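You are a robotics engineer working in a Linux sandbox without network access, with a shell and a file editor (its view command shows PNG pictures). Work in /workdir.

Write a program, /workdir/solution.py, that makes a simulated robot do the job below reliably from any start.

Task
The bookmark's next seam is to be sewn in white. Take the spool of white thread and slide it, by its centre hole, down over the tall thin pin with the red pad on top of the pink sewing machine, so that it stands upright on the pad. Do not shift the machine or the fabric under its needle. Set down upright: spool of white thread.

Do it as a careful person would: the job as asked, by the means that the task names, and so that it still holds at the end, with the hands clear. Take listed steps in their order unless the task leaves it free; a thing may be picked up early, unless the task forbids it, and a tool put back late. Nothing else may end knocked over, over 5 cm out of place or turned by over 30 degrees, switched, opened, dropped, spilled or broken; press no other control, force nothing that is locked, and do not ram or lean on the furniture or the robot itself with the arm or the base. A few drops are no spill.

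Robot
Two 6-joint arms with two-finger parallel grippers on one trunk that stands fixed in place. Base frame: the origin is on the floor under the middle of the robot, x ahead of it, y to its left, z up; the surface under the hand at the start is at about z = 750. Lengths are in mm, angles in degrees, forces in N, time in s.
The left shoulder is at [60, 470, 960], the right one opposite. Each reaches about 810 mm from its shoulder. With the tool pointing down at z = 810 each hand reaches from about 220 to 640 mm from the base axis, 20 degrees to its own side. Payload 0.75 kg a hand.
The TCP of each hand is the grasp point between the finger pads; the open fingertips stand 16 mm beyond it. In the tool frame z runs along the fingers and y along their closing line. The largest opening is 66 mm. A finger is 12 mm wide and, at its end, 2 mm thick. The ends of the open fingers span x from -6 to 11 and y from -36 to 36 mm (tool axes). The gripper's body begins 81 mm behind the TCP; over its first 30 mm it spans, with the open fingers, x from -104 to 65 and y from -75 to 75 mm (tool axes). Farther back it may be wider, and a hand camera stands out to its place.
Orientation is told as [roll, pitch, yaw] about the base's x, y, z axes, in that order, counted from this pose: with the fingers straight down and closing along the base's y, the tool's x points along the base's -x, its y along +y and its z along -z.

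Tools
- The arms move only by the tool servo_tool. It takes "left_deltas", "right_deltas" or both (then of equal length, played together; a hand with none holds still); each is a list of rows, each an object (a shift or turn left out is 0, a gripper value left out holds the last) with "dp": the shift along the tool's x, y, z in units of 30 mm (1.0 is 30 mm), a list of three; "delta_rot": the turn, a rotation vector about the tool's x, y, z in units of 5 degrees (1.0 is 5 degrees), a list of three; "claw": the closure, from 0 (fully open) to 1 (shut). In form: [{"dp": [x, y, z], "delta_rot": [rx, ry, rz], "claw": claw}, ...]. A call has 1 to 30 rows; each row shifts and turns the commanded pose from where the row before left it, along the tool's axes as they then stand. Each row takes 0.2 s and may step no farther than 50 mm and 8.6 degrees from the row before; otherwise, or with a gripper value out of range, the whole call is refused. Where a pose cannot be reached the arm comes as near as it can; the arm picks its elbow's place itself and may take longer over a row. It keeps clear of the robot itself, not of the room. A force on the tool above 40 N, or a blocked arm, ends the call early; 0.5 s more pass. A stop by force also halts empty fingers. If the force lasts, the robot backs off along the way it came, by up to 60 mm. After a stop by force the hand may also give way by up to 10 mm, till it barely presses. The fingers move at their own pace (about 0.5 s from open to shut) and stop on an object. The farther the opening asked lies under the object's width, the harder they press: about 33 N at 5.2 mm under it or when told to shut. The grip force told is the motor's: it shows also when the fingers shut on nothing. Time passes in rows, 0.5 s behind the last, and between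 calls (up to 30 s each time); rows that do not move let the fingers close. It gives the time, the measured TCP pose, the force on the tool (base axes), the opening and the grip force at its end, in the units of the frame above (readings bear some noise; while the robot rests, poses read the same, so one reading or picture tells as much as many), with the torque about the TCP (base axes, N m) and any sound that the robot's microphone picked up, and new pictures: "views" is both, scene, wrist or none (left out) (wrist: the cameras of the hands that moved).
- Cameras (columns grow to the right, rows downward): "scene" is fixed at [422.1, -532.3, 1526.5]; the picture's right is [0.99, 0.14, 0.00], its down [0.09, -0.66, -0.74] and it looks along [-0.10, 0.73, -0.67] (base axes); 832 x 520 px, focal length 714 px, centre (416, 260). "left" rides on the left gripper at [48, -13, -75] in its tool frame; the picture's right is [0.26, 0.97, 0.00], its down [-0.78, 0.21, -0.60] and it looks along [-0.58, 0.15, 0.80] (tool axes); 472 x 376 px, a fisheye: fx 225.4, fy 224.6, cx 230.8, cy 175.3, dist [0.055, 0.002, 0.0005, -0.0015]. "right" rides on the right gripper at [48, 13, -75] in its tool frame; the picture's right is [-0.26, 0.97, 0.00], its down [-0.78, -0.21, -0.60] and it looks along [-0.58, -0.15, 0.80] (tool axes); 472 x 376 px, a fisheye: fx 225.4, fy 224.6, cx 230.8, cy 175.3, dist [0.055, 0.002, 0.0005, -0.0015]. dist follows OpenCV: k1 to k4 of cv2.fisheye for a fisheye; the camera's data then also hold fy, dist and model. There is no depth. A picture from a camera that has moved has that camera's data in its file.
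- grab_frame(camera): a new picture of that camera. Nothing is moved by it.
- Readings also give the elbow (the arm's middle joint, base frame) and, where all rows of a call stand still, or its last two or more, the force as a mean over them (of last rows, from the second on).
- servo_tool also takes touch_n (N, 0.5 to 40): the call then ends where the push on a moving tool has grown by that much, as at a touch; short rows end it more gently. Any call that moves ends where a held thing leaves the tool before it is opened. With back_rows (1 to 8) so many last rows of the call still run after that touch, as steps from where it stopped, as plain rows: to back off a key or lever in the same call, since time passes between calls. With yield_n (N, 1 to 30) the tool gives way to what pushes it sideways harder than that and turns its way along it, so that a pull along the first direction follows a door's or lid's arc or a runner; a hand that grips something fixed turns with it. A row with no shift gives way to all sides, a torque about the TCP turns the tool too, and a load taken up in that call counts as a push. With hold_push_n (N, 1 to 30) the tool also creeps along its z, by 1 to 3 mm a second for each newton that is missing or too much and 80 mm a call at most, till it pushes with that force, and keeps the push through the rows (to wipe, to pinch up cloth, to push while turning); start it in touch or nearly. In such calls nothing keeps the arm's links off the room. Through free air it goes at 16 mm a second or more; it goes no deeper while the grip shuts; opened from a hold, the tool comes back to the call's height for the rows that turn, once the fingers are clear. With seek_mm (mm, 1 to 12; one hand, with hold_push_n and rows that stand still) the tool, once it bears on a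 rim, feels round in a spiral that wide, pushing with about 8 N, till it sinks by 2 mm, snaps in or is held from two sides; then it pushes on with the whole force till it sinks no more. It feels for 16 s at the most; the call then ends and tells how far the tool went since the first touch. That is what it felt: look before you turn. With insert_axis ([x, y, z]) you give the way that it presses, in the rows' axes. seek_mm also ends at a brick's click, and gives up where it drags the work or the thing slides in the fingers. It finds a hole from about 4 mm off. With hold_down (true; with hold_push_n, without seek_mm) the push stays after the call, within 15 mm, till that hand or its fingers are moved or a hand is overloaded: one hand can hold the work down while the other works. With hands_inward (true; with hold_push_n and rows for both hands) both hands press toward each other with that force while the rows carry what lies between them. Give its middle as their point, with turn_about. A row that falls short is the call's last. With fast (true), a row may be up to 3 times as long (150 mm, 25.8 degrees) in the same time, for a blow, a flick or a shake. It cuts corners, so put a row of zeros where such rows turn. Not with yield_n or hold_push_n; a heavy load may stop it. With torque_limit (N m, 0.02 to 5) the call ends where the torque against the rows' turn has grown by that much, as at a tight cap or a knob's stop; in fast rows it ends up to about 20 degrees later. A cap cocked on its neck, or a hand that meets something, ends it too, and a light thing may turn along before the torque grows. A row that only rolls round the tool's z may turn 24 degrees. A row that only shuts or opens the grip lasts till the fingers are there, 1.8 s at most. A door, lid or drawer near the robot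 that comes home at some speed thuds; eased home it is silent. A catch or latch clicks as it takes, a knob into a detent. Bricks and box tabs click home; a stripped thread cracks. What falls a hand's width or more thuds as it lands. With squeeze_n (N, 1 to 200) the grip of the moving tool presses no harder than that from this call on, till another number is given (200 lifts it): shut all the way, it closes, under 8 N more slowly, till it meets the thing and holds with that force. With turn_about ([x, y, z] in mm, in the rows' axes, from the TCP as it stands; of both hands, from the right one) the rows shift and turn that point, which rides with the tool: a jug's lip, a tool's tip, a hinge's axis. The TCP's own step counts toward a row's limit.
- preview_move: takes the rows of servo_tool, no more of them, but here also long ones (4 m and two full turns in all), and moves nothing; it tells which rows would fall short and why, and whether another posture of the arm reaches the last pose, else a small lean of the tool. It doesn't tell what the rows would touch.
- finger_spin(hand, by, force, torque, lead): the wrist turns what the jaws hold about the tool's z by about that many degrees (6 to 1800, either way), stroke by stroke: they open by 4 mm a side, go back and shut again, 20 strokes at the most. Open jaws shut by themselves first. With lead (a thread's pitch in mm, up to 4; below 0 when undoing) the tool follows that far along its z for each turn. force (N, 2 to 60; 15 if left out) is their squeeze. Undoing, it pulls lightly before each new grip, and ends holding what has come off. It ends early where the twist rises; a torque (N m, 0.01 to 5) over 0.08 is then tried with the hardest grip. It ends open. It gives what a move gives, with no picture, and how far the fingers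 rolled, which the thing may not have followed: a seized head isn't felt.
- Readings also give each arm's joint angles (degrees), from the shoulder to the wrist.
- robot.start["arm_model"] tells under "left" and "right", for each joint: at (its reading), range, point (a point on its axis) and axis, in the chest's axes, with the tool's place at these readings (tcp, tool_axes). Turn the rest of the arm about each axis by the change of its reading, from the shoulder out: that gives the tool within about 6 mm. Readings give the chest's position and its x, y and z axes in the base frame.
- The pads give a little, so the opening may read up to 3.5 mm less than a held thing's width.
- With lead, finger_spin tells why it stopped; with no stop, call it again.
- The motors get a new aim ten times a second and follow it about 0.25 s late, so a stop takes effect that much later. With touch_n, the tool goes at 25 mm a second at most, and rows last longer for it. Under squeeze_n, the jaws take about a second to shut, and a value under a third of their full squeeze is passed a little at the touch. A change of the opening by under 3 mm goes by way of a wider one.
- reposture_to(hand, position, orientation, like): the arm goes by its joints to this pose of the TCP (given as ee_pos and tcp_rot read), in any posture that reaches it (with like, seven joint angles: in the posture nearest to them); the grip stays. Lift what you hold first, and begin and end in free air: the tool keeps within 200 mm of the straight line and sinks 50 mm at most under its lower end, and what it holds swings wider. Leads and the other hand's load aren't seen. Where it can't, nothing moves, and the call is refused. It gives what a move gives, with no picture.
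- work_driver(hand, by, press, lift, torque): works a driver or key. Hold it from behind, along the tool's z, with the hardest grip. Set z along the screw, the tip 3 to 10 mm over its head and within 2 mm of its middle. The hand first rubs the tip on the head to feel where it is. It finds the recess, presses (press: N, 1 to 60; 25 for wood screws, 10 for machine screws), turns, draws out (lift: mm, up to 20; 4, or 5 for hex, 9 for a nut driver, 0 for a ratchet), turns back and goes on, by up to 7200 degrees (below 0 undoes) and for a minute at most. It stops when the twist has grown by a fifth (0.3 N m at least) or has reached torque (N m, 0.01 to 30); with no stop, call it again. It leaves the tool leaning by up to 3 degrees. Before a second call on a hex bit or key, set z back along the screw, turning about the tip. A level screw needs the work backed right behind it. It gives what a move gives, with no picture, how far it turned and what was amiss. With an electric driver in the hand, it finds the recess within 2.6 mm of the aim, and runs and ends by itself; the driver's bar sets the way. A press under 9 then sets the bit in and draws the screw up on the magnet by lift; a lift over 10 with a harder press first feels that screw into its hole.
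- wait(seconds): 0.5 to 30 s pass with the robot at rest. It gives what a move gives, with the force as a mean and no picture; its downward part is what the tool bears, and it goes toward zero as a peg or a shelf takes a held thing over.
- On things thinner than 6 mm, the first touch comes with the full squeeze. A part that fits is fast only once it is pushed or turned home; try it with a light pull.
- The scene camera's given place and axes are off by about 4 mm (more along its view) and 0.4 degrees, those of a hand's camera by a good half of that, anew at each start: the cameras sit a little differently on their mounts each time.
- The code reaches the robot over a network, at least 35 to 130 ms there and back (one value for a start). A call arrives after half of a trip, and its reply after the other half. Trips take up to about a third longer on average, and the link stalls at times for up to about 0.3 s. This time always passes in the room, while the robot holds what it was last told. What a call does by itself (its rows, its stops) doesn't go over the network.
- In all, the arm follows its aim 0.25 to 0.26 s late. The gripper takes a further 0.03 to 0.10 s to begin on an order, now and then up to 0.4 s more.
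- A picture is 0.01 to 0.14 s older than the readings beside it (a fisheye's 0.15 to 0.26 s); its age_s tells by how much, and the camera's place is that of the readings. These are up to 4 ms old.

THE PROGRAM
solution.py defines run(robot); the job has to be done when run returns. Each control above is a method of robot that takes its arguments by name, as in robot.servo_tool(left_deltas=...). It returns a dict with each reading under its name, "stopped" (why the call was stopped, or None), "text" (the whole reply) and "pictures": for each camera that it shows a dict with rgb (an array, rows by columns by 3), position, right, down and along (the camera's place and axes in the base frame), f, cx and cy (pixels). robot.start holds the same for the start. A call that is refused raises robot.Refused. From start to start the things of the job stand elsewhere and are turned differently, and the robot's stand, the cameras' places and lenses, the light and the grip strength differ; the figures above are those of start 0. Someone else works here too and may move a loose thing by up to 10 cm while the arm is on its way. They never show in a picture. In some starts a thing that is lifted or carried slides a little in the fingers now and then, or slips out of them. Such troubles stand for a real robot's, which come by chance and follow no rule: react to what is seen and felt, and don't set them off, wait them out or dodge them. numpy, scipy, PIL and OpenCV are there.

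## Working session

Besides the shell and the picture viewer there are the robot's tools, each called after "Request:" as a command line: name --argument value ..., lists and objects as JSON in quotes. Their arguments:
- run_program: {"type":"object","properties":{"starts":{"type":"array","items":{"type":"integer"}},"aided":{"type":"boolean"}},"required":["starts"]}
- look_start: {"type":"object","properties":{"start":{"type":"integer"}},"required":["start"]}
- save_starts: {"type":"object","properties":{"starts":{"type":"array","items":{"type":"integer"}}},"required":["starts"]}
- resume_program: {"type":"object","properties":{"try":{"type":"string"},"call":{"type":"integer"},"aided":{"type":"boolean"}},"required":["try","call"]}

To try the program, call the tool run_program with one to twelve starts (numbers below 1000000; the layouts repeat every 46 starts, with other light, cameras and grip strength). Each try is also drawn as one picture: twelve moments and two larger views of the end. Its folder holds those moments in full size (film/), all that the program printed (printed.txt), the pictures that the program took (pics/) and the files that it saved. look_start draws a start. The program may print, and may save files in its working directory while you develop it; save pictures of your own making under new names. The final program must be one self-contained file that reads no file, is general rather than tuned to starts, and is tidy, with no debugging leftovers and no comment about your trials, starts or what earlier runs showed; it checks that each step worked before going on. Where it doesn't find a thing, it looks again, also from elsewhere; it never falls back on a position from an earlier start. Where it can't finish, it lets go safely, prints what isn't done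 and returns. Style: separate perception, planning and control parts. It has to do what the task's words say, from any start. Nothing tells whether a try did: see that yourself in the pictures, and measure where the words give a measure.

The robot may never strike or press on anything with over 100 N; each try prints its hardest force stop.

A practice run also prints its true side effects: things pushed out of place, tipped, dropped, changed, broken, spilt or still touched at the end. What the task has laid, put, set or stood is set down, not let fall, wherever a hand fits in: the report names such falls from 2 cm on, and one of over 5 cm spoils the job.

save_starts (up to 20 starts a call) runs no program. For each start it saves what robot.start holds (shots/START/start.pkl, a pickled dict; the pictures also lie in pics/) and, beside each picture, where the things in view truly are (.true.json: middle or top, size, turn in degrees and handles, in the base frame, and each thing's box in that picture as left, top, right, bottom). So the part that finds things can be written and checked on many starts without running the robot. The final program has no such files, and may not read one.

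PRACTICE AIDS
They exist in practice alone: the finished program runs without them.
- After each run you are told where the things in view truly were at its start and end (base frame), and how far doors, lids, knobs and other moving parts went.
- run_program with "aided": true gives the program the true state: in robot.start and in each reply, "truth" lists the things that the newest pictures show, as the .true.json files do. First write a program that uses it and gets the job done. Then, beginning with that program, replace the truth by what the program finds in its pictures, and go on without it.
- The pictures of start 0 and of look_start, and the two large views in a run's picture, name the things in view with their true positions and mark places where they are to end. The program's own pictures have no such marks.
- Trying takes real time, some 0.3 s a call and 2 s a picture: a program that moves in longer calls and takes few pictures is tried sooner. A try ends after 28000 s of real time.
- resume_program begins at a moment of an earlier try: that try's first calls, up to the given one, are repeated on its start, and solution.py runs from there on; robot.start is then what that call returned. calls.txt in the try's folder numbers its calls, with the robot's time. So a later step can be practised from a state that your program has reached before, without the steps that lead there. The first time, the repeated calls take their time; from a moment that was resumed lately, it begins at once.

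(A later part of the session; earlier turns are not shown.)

```bash
cd /workdir && cat src/5_arm.py src/6_job.py dev/e6.py dev/tail.py dev/dbg.py
```

```text
# ----------------------------------------------------------------------------
# Control: one arm
# ----------------------------------------------------------------------------

class Stopped(Exception):
    """A move ended early."""


class Arm:
    """Moves an arm joint by joint, allowing for each joint's friction."""

    def __init__(self, robot, name):
        self.robot, self.name = robot, name
        self.kin = Kinematics(name, robot.start)
        # A joint's reading less its aim, after it has turned forward (row 0) and back (row 1).
        self.lag = np.array([[-0.15, 0.3, -0.3, -0.4, -0.2, -0.3], [0.15, 2.5, 0.9, 0.4, 0.6, 0.3]])
        self._read(robot.start)
        self.aim = self.joints.copy()

    def _read(self, reply):
        self.joints = self.kin.from_readings(reply[self.name + "_joint angles"])
        self.position = np.array(reply[self.name + "_ee_pos"], float)
        self.rotation = tool_rotation(reply[self.name + "_tcp_rot"])
        self.opening = reply[self.name + "_gripper_width"]

    def _finish(self, reply):
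        self._read(reply)
        note("arm", None, arm=self, reply=reply)  #DBG
        if reply["stopped"]:
            self.aim = self.joints.copy()
            raise Stopped(reply["stopped"])

    def _servo(self, rows, **options):
        for first in range(0, len(rows), 30):
            self._finish(self.robot.servo_tool(**{self.name + "_deltas": rows[first:first + 30]}, **options))

    def balls(self):
        return self.kin.balls(self.joints, self.opening)

    def view(self):
        return View(self.robot.grab_frame(camera=self.name)["pictures"][self.name])

    def reposture(self, q):
        """Go to these joints by an absolute order, after which the aim is known exactly."""
        position, rotation = self.kin.pose(q)
        angles = Rotation.from_matrix(rotation @ TOOL_DOWN).as_euler("xyz", degrees=True)
        try:
            reply = self.robot.reposture_to(hand=self.name, position=position.tolist(),
                                            orientation=angles.tolist(), like=self.kin.to_readings(q))
        except self.robot.Refused:
            return self.follow([q])
        self.aim = q.copy()
        self._finish(reply)

    def follow(self, aims, step=22.0):
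        """Lead the aim through joint waypoints, about `step` mm a row."""
        rows = []
        position, rotation = self.kin.pose(self.aim)
        for a, b in zip([self.aim] + aims, aims):
            way = [self.kin.pose(a + t * (b - a)) for t in np.linspace(0, 1, 9)]
            length = max(np.linalg.norm(p1 - p0) for (p0, _), (p1, _) in zip(way, way[1:])) * 8
            spin = max(Rotation.from_matrix(r0.T @ r1).magnitude() for (_, r0), (_, r1) in zip(way, way[1:])) * 8
            count = int(max(length / step, np.degrees(spin) / 7.0, np.abs(b - a).max() / 9.0)) + 1
            for t in np.arange(1, count + 1) / count:
                p, r = self.kin.pose(a + t * (b - a))
                rows.append({"dp": (rotation.T @ (p - position) / 30.0).tolist(),
                             "delta_rot": (Rotation.from_matrix(rotation.T @ r).as_rotvec(degrees=True) / 5.0).tolist()})
                position, rotation = p, r
        self.aim = aims[-1].copy()
        self._servo(rows + [{}])

    def _aim_for(self, start, aim, q):
        change = q - start
        return np.where(np.abs(change) < 0.06, aim, q - np.where(change > 0, self.lag[0], self.lag[1]))

    def go(self, route, step=22.0):
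        """Bring the joints' readings through the waypoints, and learn the friction's lag from it."""
        aims, start, aim = [], self.joints, self.aim
        for q in route:
            aim = self._aim_for(start, aim, q)
            aims.append(aim)
            before, start = start, q
        self.follow(aims, step)
        moved = self.joints - before
        for j in np.nonzero(np.abs(moved) > 0.35)[0]:
            row = int(moved[j] < 0)
            self.lag[row, j] += 0.6 * np.clip(self.joints[j] - self.aim[j] - self.lag[row, j], -0.6, 0.6)

    def reach(self, position, rotation, step=12.0):
        """A short, nearly straight move of the TCP."""
        start = self.kin.pose(self.joints)[0]
        count = int(np.linalg.norm(position - start) / 30.0) + 1
        route, q = [], self.joints
        for part in np.arange(1, count + 1) / count:
            q = self.kin.solve_near(q, start + part * (position - start), rotation)
            route.append(q)
        self.go(route, step)

    def open(self, width=FULL_OPENING):
        self._servo([{"claw": 1.0 - width / FULL_OPENING}, {}])

    def shut(self, force):
        self._servo([{"claw": 1.0}, {}, {}], squeeze_n=force)


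# ----------------------------------------------------------------------------
# Control: the job
# ----------------------------------------------------------------------------

SQUEEZE = 30.0


class GiveUp(Exception):
    """The job can't be finished."""


class Job:
    def __init__(self, robot):
        self.robot = robot
        self.arms = {name: Arm(robot, name) for name in ("left", "right")}
        self.room = None

    def scene(self):
        return View(self.robot.grab_frame(camera="scene")["pictures"]["scene"])

    def other(self, arm):
        return next(a for a in self.arms.values() if a is not arm)

    def travel(self, arm, goal, step=22.0):
        arm.go(plan_route(arm.kin, self.room, arm.joints, goal, self.other(arm).balls(), arm.opening), step)

    def survey(self):
        first = View(self.robot.start["pictures"]["scene"])
        for arm in self.arms.values():
            arm.reposture(parked(arm.kin))
        for view in (self.scene(), first):
            pin = find_pin(view)
            if pin is not None:
                self.room = Room(pin.foot, machine_heading(view, pin))
                return find_standing_spool(view) or find_standing_spool(first)
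        raise GiveUp("the spool pin was not found")

    def pick(self, grasp, spool):
        """Close in on the spool by sight and grip it; gives a HeldSpool, or None if it is not there."""
        arm = self.arms[grasp.hand]
        arm.open(grasp.opening)
        self.travel(arm, arm.kin.solve(grasp.position(spool, LOOK_BACK), grasp.rotation()))
        view = arm.view()
        spool = find_standing_spool(view, spool.foot)
        note("look", spool, spool=spool, view=view)  #DBG
        if spool is None:
            return None
        for back in (70.0, 35.0, 0.0, 0.0, 0.0):
            miss = grasp.position(spool) - arm.position
            if np.linalg.norm(miss) < 2.5:
                break
            arm.reach(grasp.position(spool, back), grasp.rotation())
            view = arm.view()
            sight = spool.foot - view.eye
            spool = track(view, spool_outline, spool, [spread(2.0, 2.0, sight, 3.0), spread(5.0, 3.0, sight, 6.0)])
            note("near", spool, spool=spool, view=view, miss=grasp.position(spool) - arm.position)  #DBG
            if spool.quality < 0.35:
                return None
        arm.shut(SQUEEZE)
        held = HeldSpool(view, spool, grasp.position(spool), grasp.rotation()[:, 1])
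        arm.reach(arm.position + 40.0 * UP, arm.rotation)
        view = arm.view()
        held.update(view)
        note("held", held.rod, spool=held.rod, view=view, slid=held.slid)  #DBG
        return held

    def fetch(self):
        spool = self.survey()
        for _ in range(4):
            grasp = plan_grasp({n: a.kin for n, a in self.arms.items()}, self.room, spool)
            note("grasp", spool, grasp=grasp)  #DBG
            held = self.pick(grasp, spool)
            if held is not None:
                return grasp, held
            arm = self.arms[grasp.hand]
            arm.reach(arm.position + 60 * UP - 30 * arm.rotation[:, 2], arm.rotation)
            self.travel(arm, parked(arm.kin))
            spool = find_standing_spool(self.scene())

    def shift_spool(self, arm, held, offset, height, step=8.0):
        """Move the spool upright to that height over the pin's tip."""
        jacobian = arm.kin.jacobian(arm.joints, held.rod.foot)
        wanted = np.r_[height * UP - offset.foot, np.degrees(np.cross(offset.axis, UP))[:2], 0.0]
        weights = np.array([1, 1, 1, 1, 1, 0.1])
        arm.go([arm.joints + np.linalg.solve(jacobian.T * weights ** 2 @ jacobian + 1e-3 * np.eye(6),
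                                             jacobian.T * weights ** 2 @ wanted)], step)

    def bring(self, grasp, held):
        arm = self.arms[grasp.hand]
        watcher = self.other(arm)
        self.travel(arm, over_pin(arm.kin, self.room, grasp.lean, PIN_LENGTH + GRIP_HEIGHT + 22.0, 45.0))
        self.travel(watcher, plan_watch(watcher.kin, self.room, arm.kin, grasp.lean))
        gauge = PinGauge(held, self.room.pad)
        measure = lambda: gauge.measure(arm.view(), {"watch": watcher.view(), "scene": self.scene()})
        for height in (12.0, 8.0, 8.0):
            self.shift_spool(arm, held, measure(), height)
        return arm, gauge, measure




class Thr:
    def __init__(s,job,arm,held,gauge,watcher):
        s.job,s.arm,s.held,s.gauge,s.watcher=job,arm,held,gauge,watcher
    def look(s,full=True):
        a=s.arm
        o=s.gauge.measure(a.view(),{"watch":s.watcher.view(),"scene":s.job.scene()} if full else {})
        if o is None: _OUT.write('look failed\n');return None
        if full:
            old=getattr(s,'tip',None)
            s.grip=a.rotation.T@(s.held.rod.foot-a.position)
            s.tip=s.held.rod.foot-o.foot
            _OUT.write(f'    tip {s.tip} grip {s.grip} axis {np.degrees(a.rotation.T@s.held.rod.axis)}\n')
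        return o
    def foot(s): return s.arm.position+s.arm.rotation@s.grip
    def off(s): return s.foot()-s.tip
    def steer(s,target,drop,k=0.7):
        a=s.arm;J=a.kin.jacobian(a.joints,s.foot())[:3]
        e=k*np.clip(np.array(target)-s.off()[:2],-3,3)
        sh=drop/-J[2,1]
        w,p=np.linalg.solve(J[:2][:,[0,4]],e-J[:2,1]*sh)
        aim=a.aim+[w,sh,0,0,p,0]
        if drop>0: aim[1]=max(aim[1],a.joints[1]-0.45)
        a.follow([aim])
        _OUT.write(f'      off {s.off()} push {s.push():.1f}\n')
    def push(s):
        a=s.arm
        return (a.aim[1]-a.joints[1]+0.3)*10
    def lift(s,h):
        a=s.arm;a.reach(a.position+h*UP,a.rotation,step=5)

def trial(t,d):
    for i in range(25):
        o=t.off();near=np.linalg.norm(o[:2]-d)
        if o[2]<7 and near<0.8: break
        t.steer(d,min(2.5,o[2]-5) if o[2]>6 else 0)
    t.look()
    for i in range(30):
        o=t.off();near=np.linalg.norm(o[:2]-d)
        t.steer(d,1.3 if near<0.7 or o[2]>3.5 else 0)
        if t.off()[2]<-6 or t.push()>6: break
    _OUT.write(f'TOUCH d={d} off {t.off()} push {t.push():.1f}\n')
    o=t.look()
    if o.foot[2]>-3:
        for i in range(16):
            t.steer((0,0) if i<6 else 1.2*heading(i*72)[:2],0.5 if t.push()<5 else 0)
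            if t.off()[2]<-5: break
        _OUT.write(f'SLID i={i} off {t.off()} push {t.push():.1f}\n')
        o=t.look()
    return o

def run(robot):
    job=Job(robot)
    grasp,held=job.fetch()
    arm=job.arms[grasp.hand];watcher=job.other(arm)
    job.travel(arm, over_pin(arm.kin, job.room, grasp.lean, PIN_LENGTH + GRIP_HEIGHT + 22.0, 45.0))
    job.travel(watcher, plan_watch(watcher.kin, job.room, arm.kin, grasp.lean))
    t=Thr(job,arm,held,PinGauge(held,job.room.pad),watcher)
    job.shift_spool(arm,held,t.look(),20.0)
    t.look()
    for d in ((0,0),(1.2,1.2),(-1.2,1.2),(0,0)):
        o=trial(t,np.array(d))
        if d==(0,0) and getattr(t,'second',0): break
        t.second=1
        t.lift(18-o.foot[2])
        o=t.look()
        job.shift_spool(arm,held,o,18.0)
    if o.foot[2]<-3:
        xy=t.off()[:2]
        for i in range(25):
            t.steer(xy,3.0,0.4)
            if i%4==3: t.look()
            if t.push()>8: break
        t.look()
        arm.open(40)
        t.look()
import pickle as _pk, sys as _sys, time as _time
np.set_printoptions(suppress=True,precision=2,linewidth=220)
_LOG=[];_OUT=open('out.txt','w',buffering=1);_T=[0,0];_TRUTH=[None,None]
def note(tag,rod,**k):
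    s=f'[{_T[1]}|{_T[0]:.0f}] {tag}'
    if tag=='arm':
        a=k['arm'];r=k['reply']
        s+=f" {a.name} p{a.position} q{a.joints} err{a.joints-a.aim} F{r[a.name+'_wrist_force']} w{a.opening} {r['stopped'] or ''}"
        k={}
    if rod is not None:
        s+=f' {rod.foot} lean{np.degrees(rod.axis[:2])}'
        if rod.cov is not None: s+=f' sd{np.sqrt(np.diag(rod.cov))*[1,1,1,57,57]}'
    for n,v in k.items():
        if isinstance(v,Rod): s+=f' {n}.q={v.quality:.2f}'
        elif isinstance(v,float): s+=f' {n}={v:.2f}'
        elif n!='view': s+=f' {n}={v}'
    if tag in('fused','held','near','look') and _TRUTH[0]: s+=f' TRUE {_TRUTH[0]}'
    _OUT.write(s+'\n')
    d=lambda r:None if r is None else (r.foot,r.axis,r.cov,r.quality)
    _LOG.append({'tag':tag,'call':_T[1],'rod':d(rod),'truth':_TRUTH[0],'pic':getattr(k.get('view'),'_pic',None),**{n:d(k[n]) for n in('pin','spool') if n in k}})
_vi=View.__init__
def _vinit(self,p): _vi(self,p);self._pic=p
View.__init__=_vinit
class _Proxy:
    def __init__(s,r):
        s._r=r;s.start=r.start;s.Refused=r.Refused;s.old=[]
        if globals().get('REPLAY'):
            s.old=_pk.load(open(f'/workdir/runs/{REPLAY[0]}/log.pkl','rb'))['rec'][:REPLAY[1]+1];s.start=s.old[0][2]
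        s.rec=[('start',{},s.start)]
    def __getattr__(s,n):
        def f(**k):
            try:
                if _T[1]+1<len(s.old):
                    o=s.old[_T[1]+1];assert o[0]==n,(o[0],n,_T[1]);r=o[2]
                    if isinstance(r,str): raise s.Refused(r)
                else: r=getattr(s._r,n)(**k)
            except s.Refused as e: _OUT.write(f'REFUSED {n} {e}\n');s.rec.append((n,k,str(e)));_T[1]+=1;raise
            _T[0]=r.get('t',_T[0]);_T[1]+=1;s.rec.append((n,k,r))
            for t in r.get('truth') or []:
                if t['name']=='spool of white thread': _TRUTH[0]=(t['centre'],t['tilt'])
                if t['name']=='sewing machine' and _TRUTH[1]!=(t['centre'],t['yaw'],t['tilt']): _TRUTH[1]=(t['centre'],t['yaw'],t['tilt']);_OUT.write(f'MACHINE {_TRUTH[1]}\n')
            return r
        return f
_run=run
def run(robot):
    p=_Proxy(robot);t0=_time.time()
    try: _run(p)
    finally:
        _pk.dump({'log':_LOG,'rec':p.rec},open('log.pkl','wb'));_OUT.write(f'real {_time.time()-t0:.0f}s cpu {_time.process_time():.0f}s\n')
import sys,glob,pickle,time,json
sys.path.insert(0,'/workdir/dev')
from montage import montage
import numpy as np,cv2
np.set_printoptions(suppress=True,precision=2,linewidth=200)
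def load(upto='9'):
    src=''.join(open(f).read() for f in sorted(glob.glob('/workdir/src/*.py')) if f.split('/')[-1][0]<=upto)
    open('/workdir/dev/sol.py','w').write(src)
    import importlib,sol;importlib.reload(sol);return sol
def overlay(S,view,items,size=520,half=None,label=''):
    cs=[S.Contours(view,o(r,view)) for o,r in items]
    P=np.concatenate([c.pixels.reshape(-1,2) for c in cs])
    if len(P)==0: return np.zeros((size,size,3),np.uint8)
    mid=(P.min(0)+P.max(0))/2;half=half or max((P.max(0)-P.min(0)).max()/2+8,20)
    k=size/(2*half);sg=-1 if view.dist is not None else 1
    M=np.array([[sg*k,0,size/2-sg*k*mid[0]],[0,sg*k,size/2-sg*k*mid[1]]])
    im=cv2.warpAffine(view.rgb[:,:,::-1].astype(np.uint8),M,(size,size),flags=cv2.INTER_CUBIC)
    for c in cs:
        for seg,kind in zip(c.pixels,c.kind):
            for p in seg[::2]@M[:,:2].T+M[:,2]:
                cv2.circle(im,(int(p[0]*16),int(p[1]*16)),18,[(0,200,0),(0,200,255),(255,255,0),(255,0,255)][kind],-1,cv2.LINE_AA,4)
    cv2.putText(im,label,(4,16),0,0.5,(0,0,255),1,cv2.LINE_AA)
    return im
def crop(S,v,mid,half,items,size=400,label='',wide=1.0,dot=20):
    k=size/(2*half);sg=-1 if v.dist is not None else 1;W=int(size*wide)
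    M=np.array([[sg*k,0,W/2-sg*k*mid[0]],[0,sg*k,size/2-sg*k*mid[1]]])
    im=cv2.warpAffine(v.rgb[:,:,::-1].astype(np.uint8),M,(W,size),flags=cv2.INTER_CUBIC)
    for o,r in items:
        c=S.Contours(v,o(r,v))
        for seg,kind in zip(c.pixels,c.kind):
            for p in seg[::2]@M[:,:2].T+M[:,2]:
                cv2.circle(im,(int(p[0]*16),int(p[1]*16)),dot,[(0,200,0),(0,200,255),(255,255,0),(255,0,255),(255,0,0)][kind],-1,cv2.LINE_AA,4)
    for i,l in enumerate(label.split('\n')): cv2.putText(im,l,(4,16+16*i),0,0.45,(0,0,255),1,cv2.LINE_AA)
    return im
```

View /workdir/start0/pics/000_scene.png

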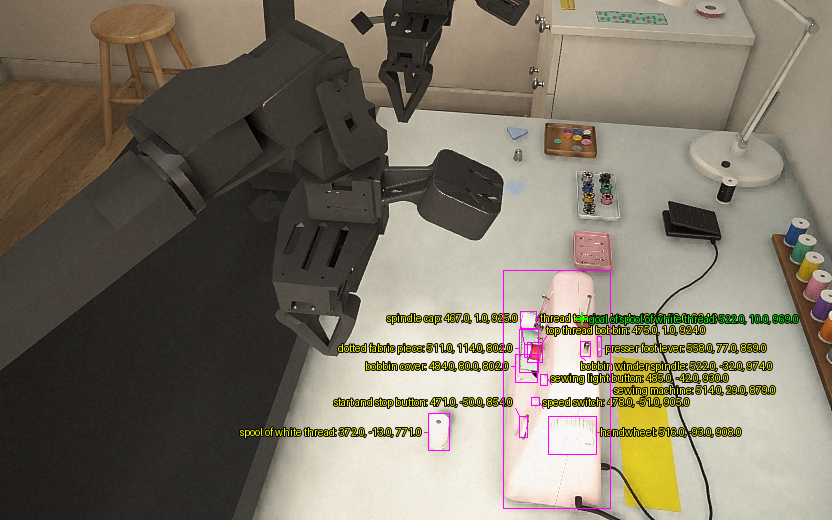

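```bash
cd /workdir && ls runs runs/009_start13 && sed -n 1,70p runs/009_start13/out.txt | cut -c1-260; cat dev/cov2.py; cat dev/montage.py
```

```text
runs:
004_start2
005_start17
005_start2
005_start6
006_start13
006_start9
007_start9
008_start9
009_start13
009_start17
009_start3
009_start9

runs/009_start13:
calls.txt
film
film.png
log.pkl
out.txt
pics
printed.txt
solution.py
MACHINE ([514.0, 129.0, 879.0], -90.0, 0)
[1|1] arm left p[ 334.6  368.  1114. ] q[-20.5 -23.7 105.1   0.2  80.4  -0.3] err[-0.5   1.51 -0.36  0.2   0.64 -0.3 ] F[9.9, -4.7, 8.3] w66.0 
[2|3] arm right p[ 335.3 -368.7 1113.5] q[ 20.2 -23.7 105.2  -0.1  80.2   0.2] err[ 0.2   1.53 -0.26 -0.1   0.44  0.2 ] F[10.2, 4.9, 8.5] w66.0 
[3|3] grasp [383.92 -46.03 752.14] lean[-0.17  0.02] sd[1.56 1.54 2.89 0.34 0.34] grasp=Grasp(hand='left', lean=50.0, azimuth=np.float64(-57.88496649828854), opening=66.0, cost=np.float64(0.00029371718550009974))
[4|6] arm left p[ 334.6  370.3 1113.6] q[-20.1 -24.  105.4   0.2  80.3  -0. ] err[-0.1   1.21 -0.06  0.2   0.54  0.  ] F[8.2, -3.9, 5.7] w66.0 
[5|13] arm left p[336.4  28.1 870.4] q[-58.1  21.2 116.   -2.   -7.3   1.4] err[-0.06  0.16 -0.19 -1.54  0.53  1.4 ] F[1.1, -3.0, 6.2] w66.0 
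[6|13] arm left p[335.7  28.6 869.3] q[-58.1  21.2 116.2  -1.4  -7.5   0.9] err[-0.06  0.16  0.01 -0.94  0.33  0.9 ] F[1.8, -2.7, 6.4] w66.0 
[7|13] look [369.12 -51.3  746.62] lean[0.17 0.15] sd[0.5  0.75 0.59 0.5  0.61] spool.q=0.99 TRUE ([383.0, -39.0, 771.0], 0)
[8|16] arm left p[340.8  -6.8 828.4] q[-59.8  31.3 108.6  -4.8 -10.2   4.1] err[ 0.05  0.31  0.82 -0.98  0.14  1.01] F[-5.3, 9.7, 6.5] w66.0 
[9|16] near [368.93 -51.69 746.6 ] lean[0.19 0.15] sd[0.34 0.44 0.28 0.41 0.47] spool.q=0.67 miss=[ 28.22 -44.82 -55.8 ] TRUE ([383.0, -39.0, 771.0], 0)
[10|18] arm left p[354.7 -29.1 799.9] q[-59.8  38.5 101.3  -6.4  -9.7   5.4] err[ 0.05  0.3   0.78 -0.13  0.04  0.29] F[-8.3, 13.7, 4.2] w66.0 
[11|18] near [369.34 -50.63 746.76] lean[0.04 0.5 ] sd[0.23 0.28 0.12 0.33 0.36] spool.q=0.70 miss=[ 14.66 -21.31 -27.15] TRUE ([383.0, -39.0, 771.0], 0)
[12|20] arm left p[368.5 -51.1 771.3] q[-59.7  45.7  93.4  -5.7  -9.2   4.7] err[-0.2   0.41  0.76  1.44 -0.31 -1.24] F[-8.1, 13.6, 6.6] w66.0 
[13|20] near [369.98 -50.54 746.63] lean[-0.05  0.52] sd[0.17 0.19 0.12 0.55 0.6 ] spool.q=0.62 miss=[1.46 0.8  1.33] TRUE ([383.0, -39.0, 771.0], 0)
[14|22] arm left p[369.4 -51.1 771.5] q[-59.6  45.8  93.3  -6.4  -9.1   5.3] err[-0.1   0.51  0.66  0.74 -0.21 -0.64] F[-8.5, 10.6, 5.8] w23.5 
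[15|24] arm left p[367.9 -49.6 807.9] q[-59.6  40.5  94.5 -10.5  -4.4   9.6] err[-0.27  2.68  0.14 -3.9  -0.07  3.88] F[9.0, -12.7, -10.9] w23.6 
[16|24] held [365.7  -50.48 783.58] lean[ 0.79 -0.03] sd[0.15 0.17 0.11 0.5  0.57] spool.q=0.64 slid=[-3.36 -1.6   0.63  0.01 -0.  ] TRUE ([378.0, -40.0, 808.0], 1)
[17|30] arm left p[ 485.8  133.8 1060.2] q[-38.5   6.9  95.2   1.3  27.4  -1.3] err[-0.35  2.1   0.3   0.73  0.01 -0.6 ] F[13.2, -11.8, 3.3] w23.5 
[18|35] arm right p[ 456.1   25.4 1038. ] q[51.3 24.8 74.1  0.1 29.   0.1] err[-0.07  0.05  1.09 -0.3   0.56  0.4 ] F[-11.3, -15.2, -2.0] w66.0 
[21|35]   hand [-34.99  31.1   35.28] lean[ 1.78 -0.52] sd[2.42 1.53 0.72 1.94 1.22] pin.q=0.66 spool.q=0.62
[21|35]   watch [-32.24  31.96  35.13] lean[0.2  1.11] sd[3.14 5.13 0.87 1.67 2.46] pin.q=0.40 spool.q=0.55 chi=1.36
[21|35]   scene [-38.16  42.12  25.5 ] lean[ 0.53 -1.3 ] sd[ 6.99 14.63 10.85  1.12  2.01] pin.q=0.69 spool.q=0.63 chi=4.95
[21|35] fused [-32.63  29.74  34.7 ] lean[0.15 0.33] sd[0.42 0.41 0.41 0.56 0.54] TRUE ([488.0, 142.0, 1060.0], 1)
    tip [ 516.49  103.17 1001.55] grip [19.1  -2.   14.47] axis [-44.     0.99 -36.68]
[22|39] arm left p[ 515.8  105.5 1041.8] q[-38.9  15.4  86.8   1.4  27.6  -1.3] err[ 0.14  0.14  1.1  -0.29 -0.03  0.38] F[-12.9, 11.0, -3.2] w23.5 
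[25|39]   hand [-2.26  2.61 14.97] lean[ 4.22 -1.37] sd[2.11 1.28 0.62 1.89 1.18] pin.q=0.62 spool.q=0.62
[25|39]   watch [-1.02  3.93 14.84] lean[1.99 0.09] sd[3.53 4.03 0.37 1.76 1.96] pin.q=0.42 spool.q=0.44 chi=1.83
[25|39]   scene [-6.83 13.49  6.03] lean[ 0.55 -0.69] sd[ 6.07 13.63 11.03  1.04  1.99] pin.q=0.70 spool.q=0.63 chi=5.76
[25|39] fused [-2.05  2.41 15.  ] lean[ 1.22 -0.08] sd[0.28 0.23 0.2  0.51 0.47] TRUE ([519.0, 113.0, 1042.0], 1)
    tip [ 516.15  101.38 1002.39] grip [18.92 -2.53 15.41] axis [-44.18   1.05 -36.47]
[26|41] arm left p[ 517.5  104.3 1042.2] q[-38.9  15.8  86.3   1.5  27.6  -1.3] err[ 0.17  0.3   0.6  -0.19  0.7   0.38] F[-12.4, 11.9, -3.1] w23.5 
      off [-0.29  1.2  15.39] push 0.0
[27|42] arm left p[ 517.6  103.3 1040.5] q[-39.   16.   86.3   1.7  27.6  -1.3] err[0.12 0.25 0.6  0.01 0.86 0.38] F[-9.5, 9.2, -1.3] w23.5 
      off [-0.18  0.3  13.68] push 0.5
[28|43] arm left p[ 518.8  102.1 1040.4] q[-39.   16.1  86.3   1.7  27.   -1.4] err[0.13 0.11 0.6  0.01 0.26 0.28] F[-4.3, 3.4, 2.6] w23.5 
      off [ 1.18 -1.04 13.58] push 1.9
[29|44] arm left p[ 518.2  102.1 1033.8] q[-39.1  16.7  86.2   2.1  27.6  -1.9] err[ 0.03  0.47  0.5   0.41  0.35 -0.22] F[-11.3, 11.0, -4.0] w23.5 
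      off [ 0.22 -0.74  6.99] push -1.7
[32|44]   hand [ 0.22 -0.58  5.3 ] lean[ 2.91 -0.44] sd[2.08 1.26 0.88 1.99 1.24] pin.q=0.68 spool.q=0.62
[32|44]   watch [0.78 1.04 6.58] lean[ 3.22 -0.36] sd[3.58 3.91 0.49 1.81 1.93] pin.q=0.37 spool.q=0.50 chi=2.68
[32|44]   scene [-4.9   9.49 -1.61] lean[ 1.07 -0.81] sd[ 6.02 13.54 11.24  1.03  2.  ] pin.q=0.68 spool.q=0.63 chi=8.05
[32|44] fused [-0.45 -0.35  6.54] lean[ 1.94 -0.54] sd[0.27 0.22 0.25 0.51 0.47] TRUE ([521.0, 110.0, 1034.0], 1)
    tip [ 516.46  101.05 1003.01] grip [19.   -2.71 15.06] axis [-44.08   0.94 -36.59]
[33|46] arm left p[ 518.3  101.8 1034. ] q[-39.1  16.7  86.2   2.1  27.6  -1.9] err[-0.01  0.34  0.5   0.41  0.35 -0.22] F[-7.2, 4.8, -0.2] w23.5 
      off [-0.35 -0.65  6.74] push -0.4
[34|47] arm left p[ 518.6  101.6 1033.6] q[-39.1  16.8  86.2   2.1  27.5  -1.9] err[-0.05  0.31  0.5   0.41  0.17 -0.22] F[-2.8, 2.4, 4.0] w23.5 
      off [-0.02 -0.88  6.34] push -0.1
[35|48] arm left p[ 518.5  101.7 1032.5] q[-39.1  16.9  86.2   2.   27.5  -1.9] err[-0.1   0.29  0.5   0.31 -0.01 -0.22] F[-6.6, 4.2, -0.7] w23.5 
      off [-0.2  -0.74  5.25] push 0.1
[36|49] arm left p[ 518.2  101.  1030.7] q[-39.1  17.   86.2   1.9  27.6  -1.7] err[-0.15  0.26  0.5   0.21 -0.03 -0.02] F[-5.3, 3.2, 1.5] w23.5 
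      off [-0.59 -1.41  3.45] push 0.4
[37|50] arm left p[ 518.5  101.2 1030.2] q[-39.1  17.1  86.2   1.7  27.6  -1.5] err[-0.25  0.36  0.5   0.01 -0.14  0.18] F[-6.8, 4.0, -1.4] w23.5 
      off [-0.29 -1.21  2.95] push -0.6
[38|51] arm left p[ 518.9  102.4 1029.4] q[-39.   17.1  86.2   2.1  27.8  -2.1] err[-0.22  0.36  0.5   0.41 -0.08 -0.42] F[-4.1, 4.7, -0.8] w23.5 
      off [0.02 0.06 2.16] push -0.6
[39|52] arm left p[ 519.   102.9 1027.5] q[-38.9  17.2  86.1   1.7  27.9  -1.7] err[-0.12  0.33  0.4   0.01 -0.02 -0.02] F[-8.8, 5.6, -0.1] w23.5 
      off [0.   0.62 0.27] push -0.3
[40|53] arm left p[ 519.   103.  1027.3] q[-38.9  17.3  86.1   1.7  27.9  -1.7] err[-0.08  0.31  0.4   0.01  0.05 -0.02] F[-3.3, 1.5, 2.8] w23.5 
      off [0.   0.71 0.07] push -0.1
[41|54] arm left p[ 519.2  102.8 1026.4] q[-38.9  17.4  86.1   1.7  27.9  -1.7] err[-0.05  0.41  0.4   0.01  0.16 -0.02] F[-7.5, 6.3, -0.1] w23.5 
      off [ 0.17  0.55 -0.83] push -1.1
[42|55] arm left p[ 519.3  102.9 1026. ] q[-38.9  17.4  86.1   1.8  27.9  -1.8] err[-0.01  0.28  0.4   0.11  0.18 -0.12] F[-4.2, 3.1, 2.8] w23.5 
      off [ 0.27  0.64 -1.23] push 0.2
[43|56] arm left p[ 519.7  102.7 1025.8] q[-38.9  17.5  86.1   2.1  27.8  -2. ] err[ 0.04  0.25  0.4   0.41  0.1  -0.32] F[-0.3, 1.9, 5.1] w23.5 
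      off [ 0.72  0.43 -1.44] push 0.5
[44|57] arm left p[ 519.7  102.7 1025.5] q[-39.   17.5  86.2   2.1  27.8  -2. ] err[-0.01  0.25  0.5   0.41  0.02 -0.32] F[-0.6, 1.4, 4.3] w23.5 
      off [ 0.72  0.43 -1.74] push 0.5
[45|58] arm left p[ 518.8  101.9 1023.4] q[-39.   17.7  86.2   1.4  27.9  -1.3] err[ 0.05  0.45  0.5  -0.29  0.05  0.38] F[-9.7, 7.2, -0.5] w23.5 
      off [-0.3  -0.3  -3.83] push -1.5
[46|59] arm left p[ 518.8  101.8 1023.2] q[-39.   17.7  86.2   1.4  27.9  -1.3] err[ 0.02  0.32  0.5  -0.29  0.03  0.38] F[-1.1, 0.4, 3.0] w23.5 
from dbg import *
S=load('5')
for s in (35,36,42,11,38,9,33):
    st=pickle.load(open(f'/workdir/shots/{s}/start.pkl','rb'))
    T={t['name']:t for t in json.load(open(f'/workdir/shots/{s}/pics/000_scene.true.json'))['things']}
    pin=T['spool pin'];sp=np.array(T['spool of white thread']['centre'])
    room=S.Room(np.array(pin['top']),pin['yaw']+180)
    kins={n:S.Kinematics(n,st) for n in('left','right')}
    spool=S.Rod(np.r_[sp[:2],750.]);t0=time.time()
    g=S.plan_grasp(kins,room,spool);print(s,sp,pin['top'],g,round(time.time()-t0,1),S.grasp_cost(kins[g.hand],room,g,spool,0))
    v=S.View(st['pictures']['scene'])
    spots=list(S.spots_for_relay(kins,room));print('  ',[(p[:2].round().tolist(),round(c,1),round(S.clutter(v,p),2)) for c,p in spots],round(time.time()-t0,1))
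    grip=spool.within(g.position(spool),g.rotation())
    print('  ',S.grip_lean(grip),S.fingertip_height(grip),S.plan_setting_down(kins[g.hand],room,grip,spots),round(time.time()-t0,1))
    print('  ',[[k.pose(q)[0].round().tolist() for q in S.lookouts(k,room)] for k in kins.values()],len(list(S.lookouts(kins['left'],None))))
import sys,cv2,numpy as np
def montage(ims,cols,path,scale=1.0):
    ims=[cv2.resize(i,None,fx=scale,fy=scale,interpolation=cv2.INTER_AREA if scale<1 else cv2.INTER_CUBIC) for i in ims]
    h=max(i.shape[0] for i in ims);w=max(i.shape[1] for i in ims)
    rows=(len(ims)+cols-1)//cols
    o=np.zeros((rows*h,cols*w,3),np.uint8)
    for k,i in enumerate(ims):
        o[k//cols*h:k//cols*h+i.shape[0],k%cols*w:k%cols*w+i.shape[1]]=i
    cv2.imwrite(path,o)
```

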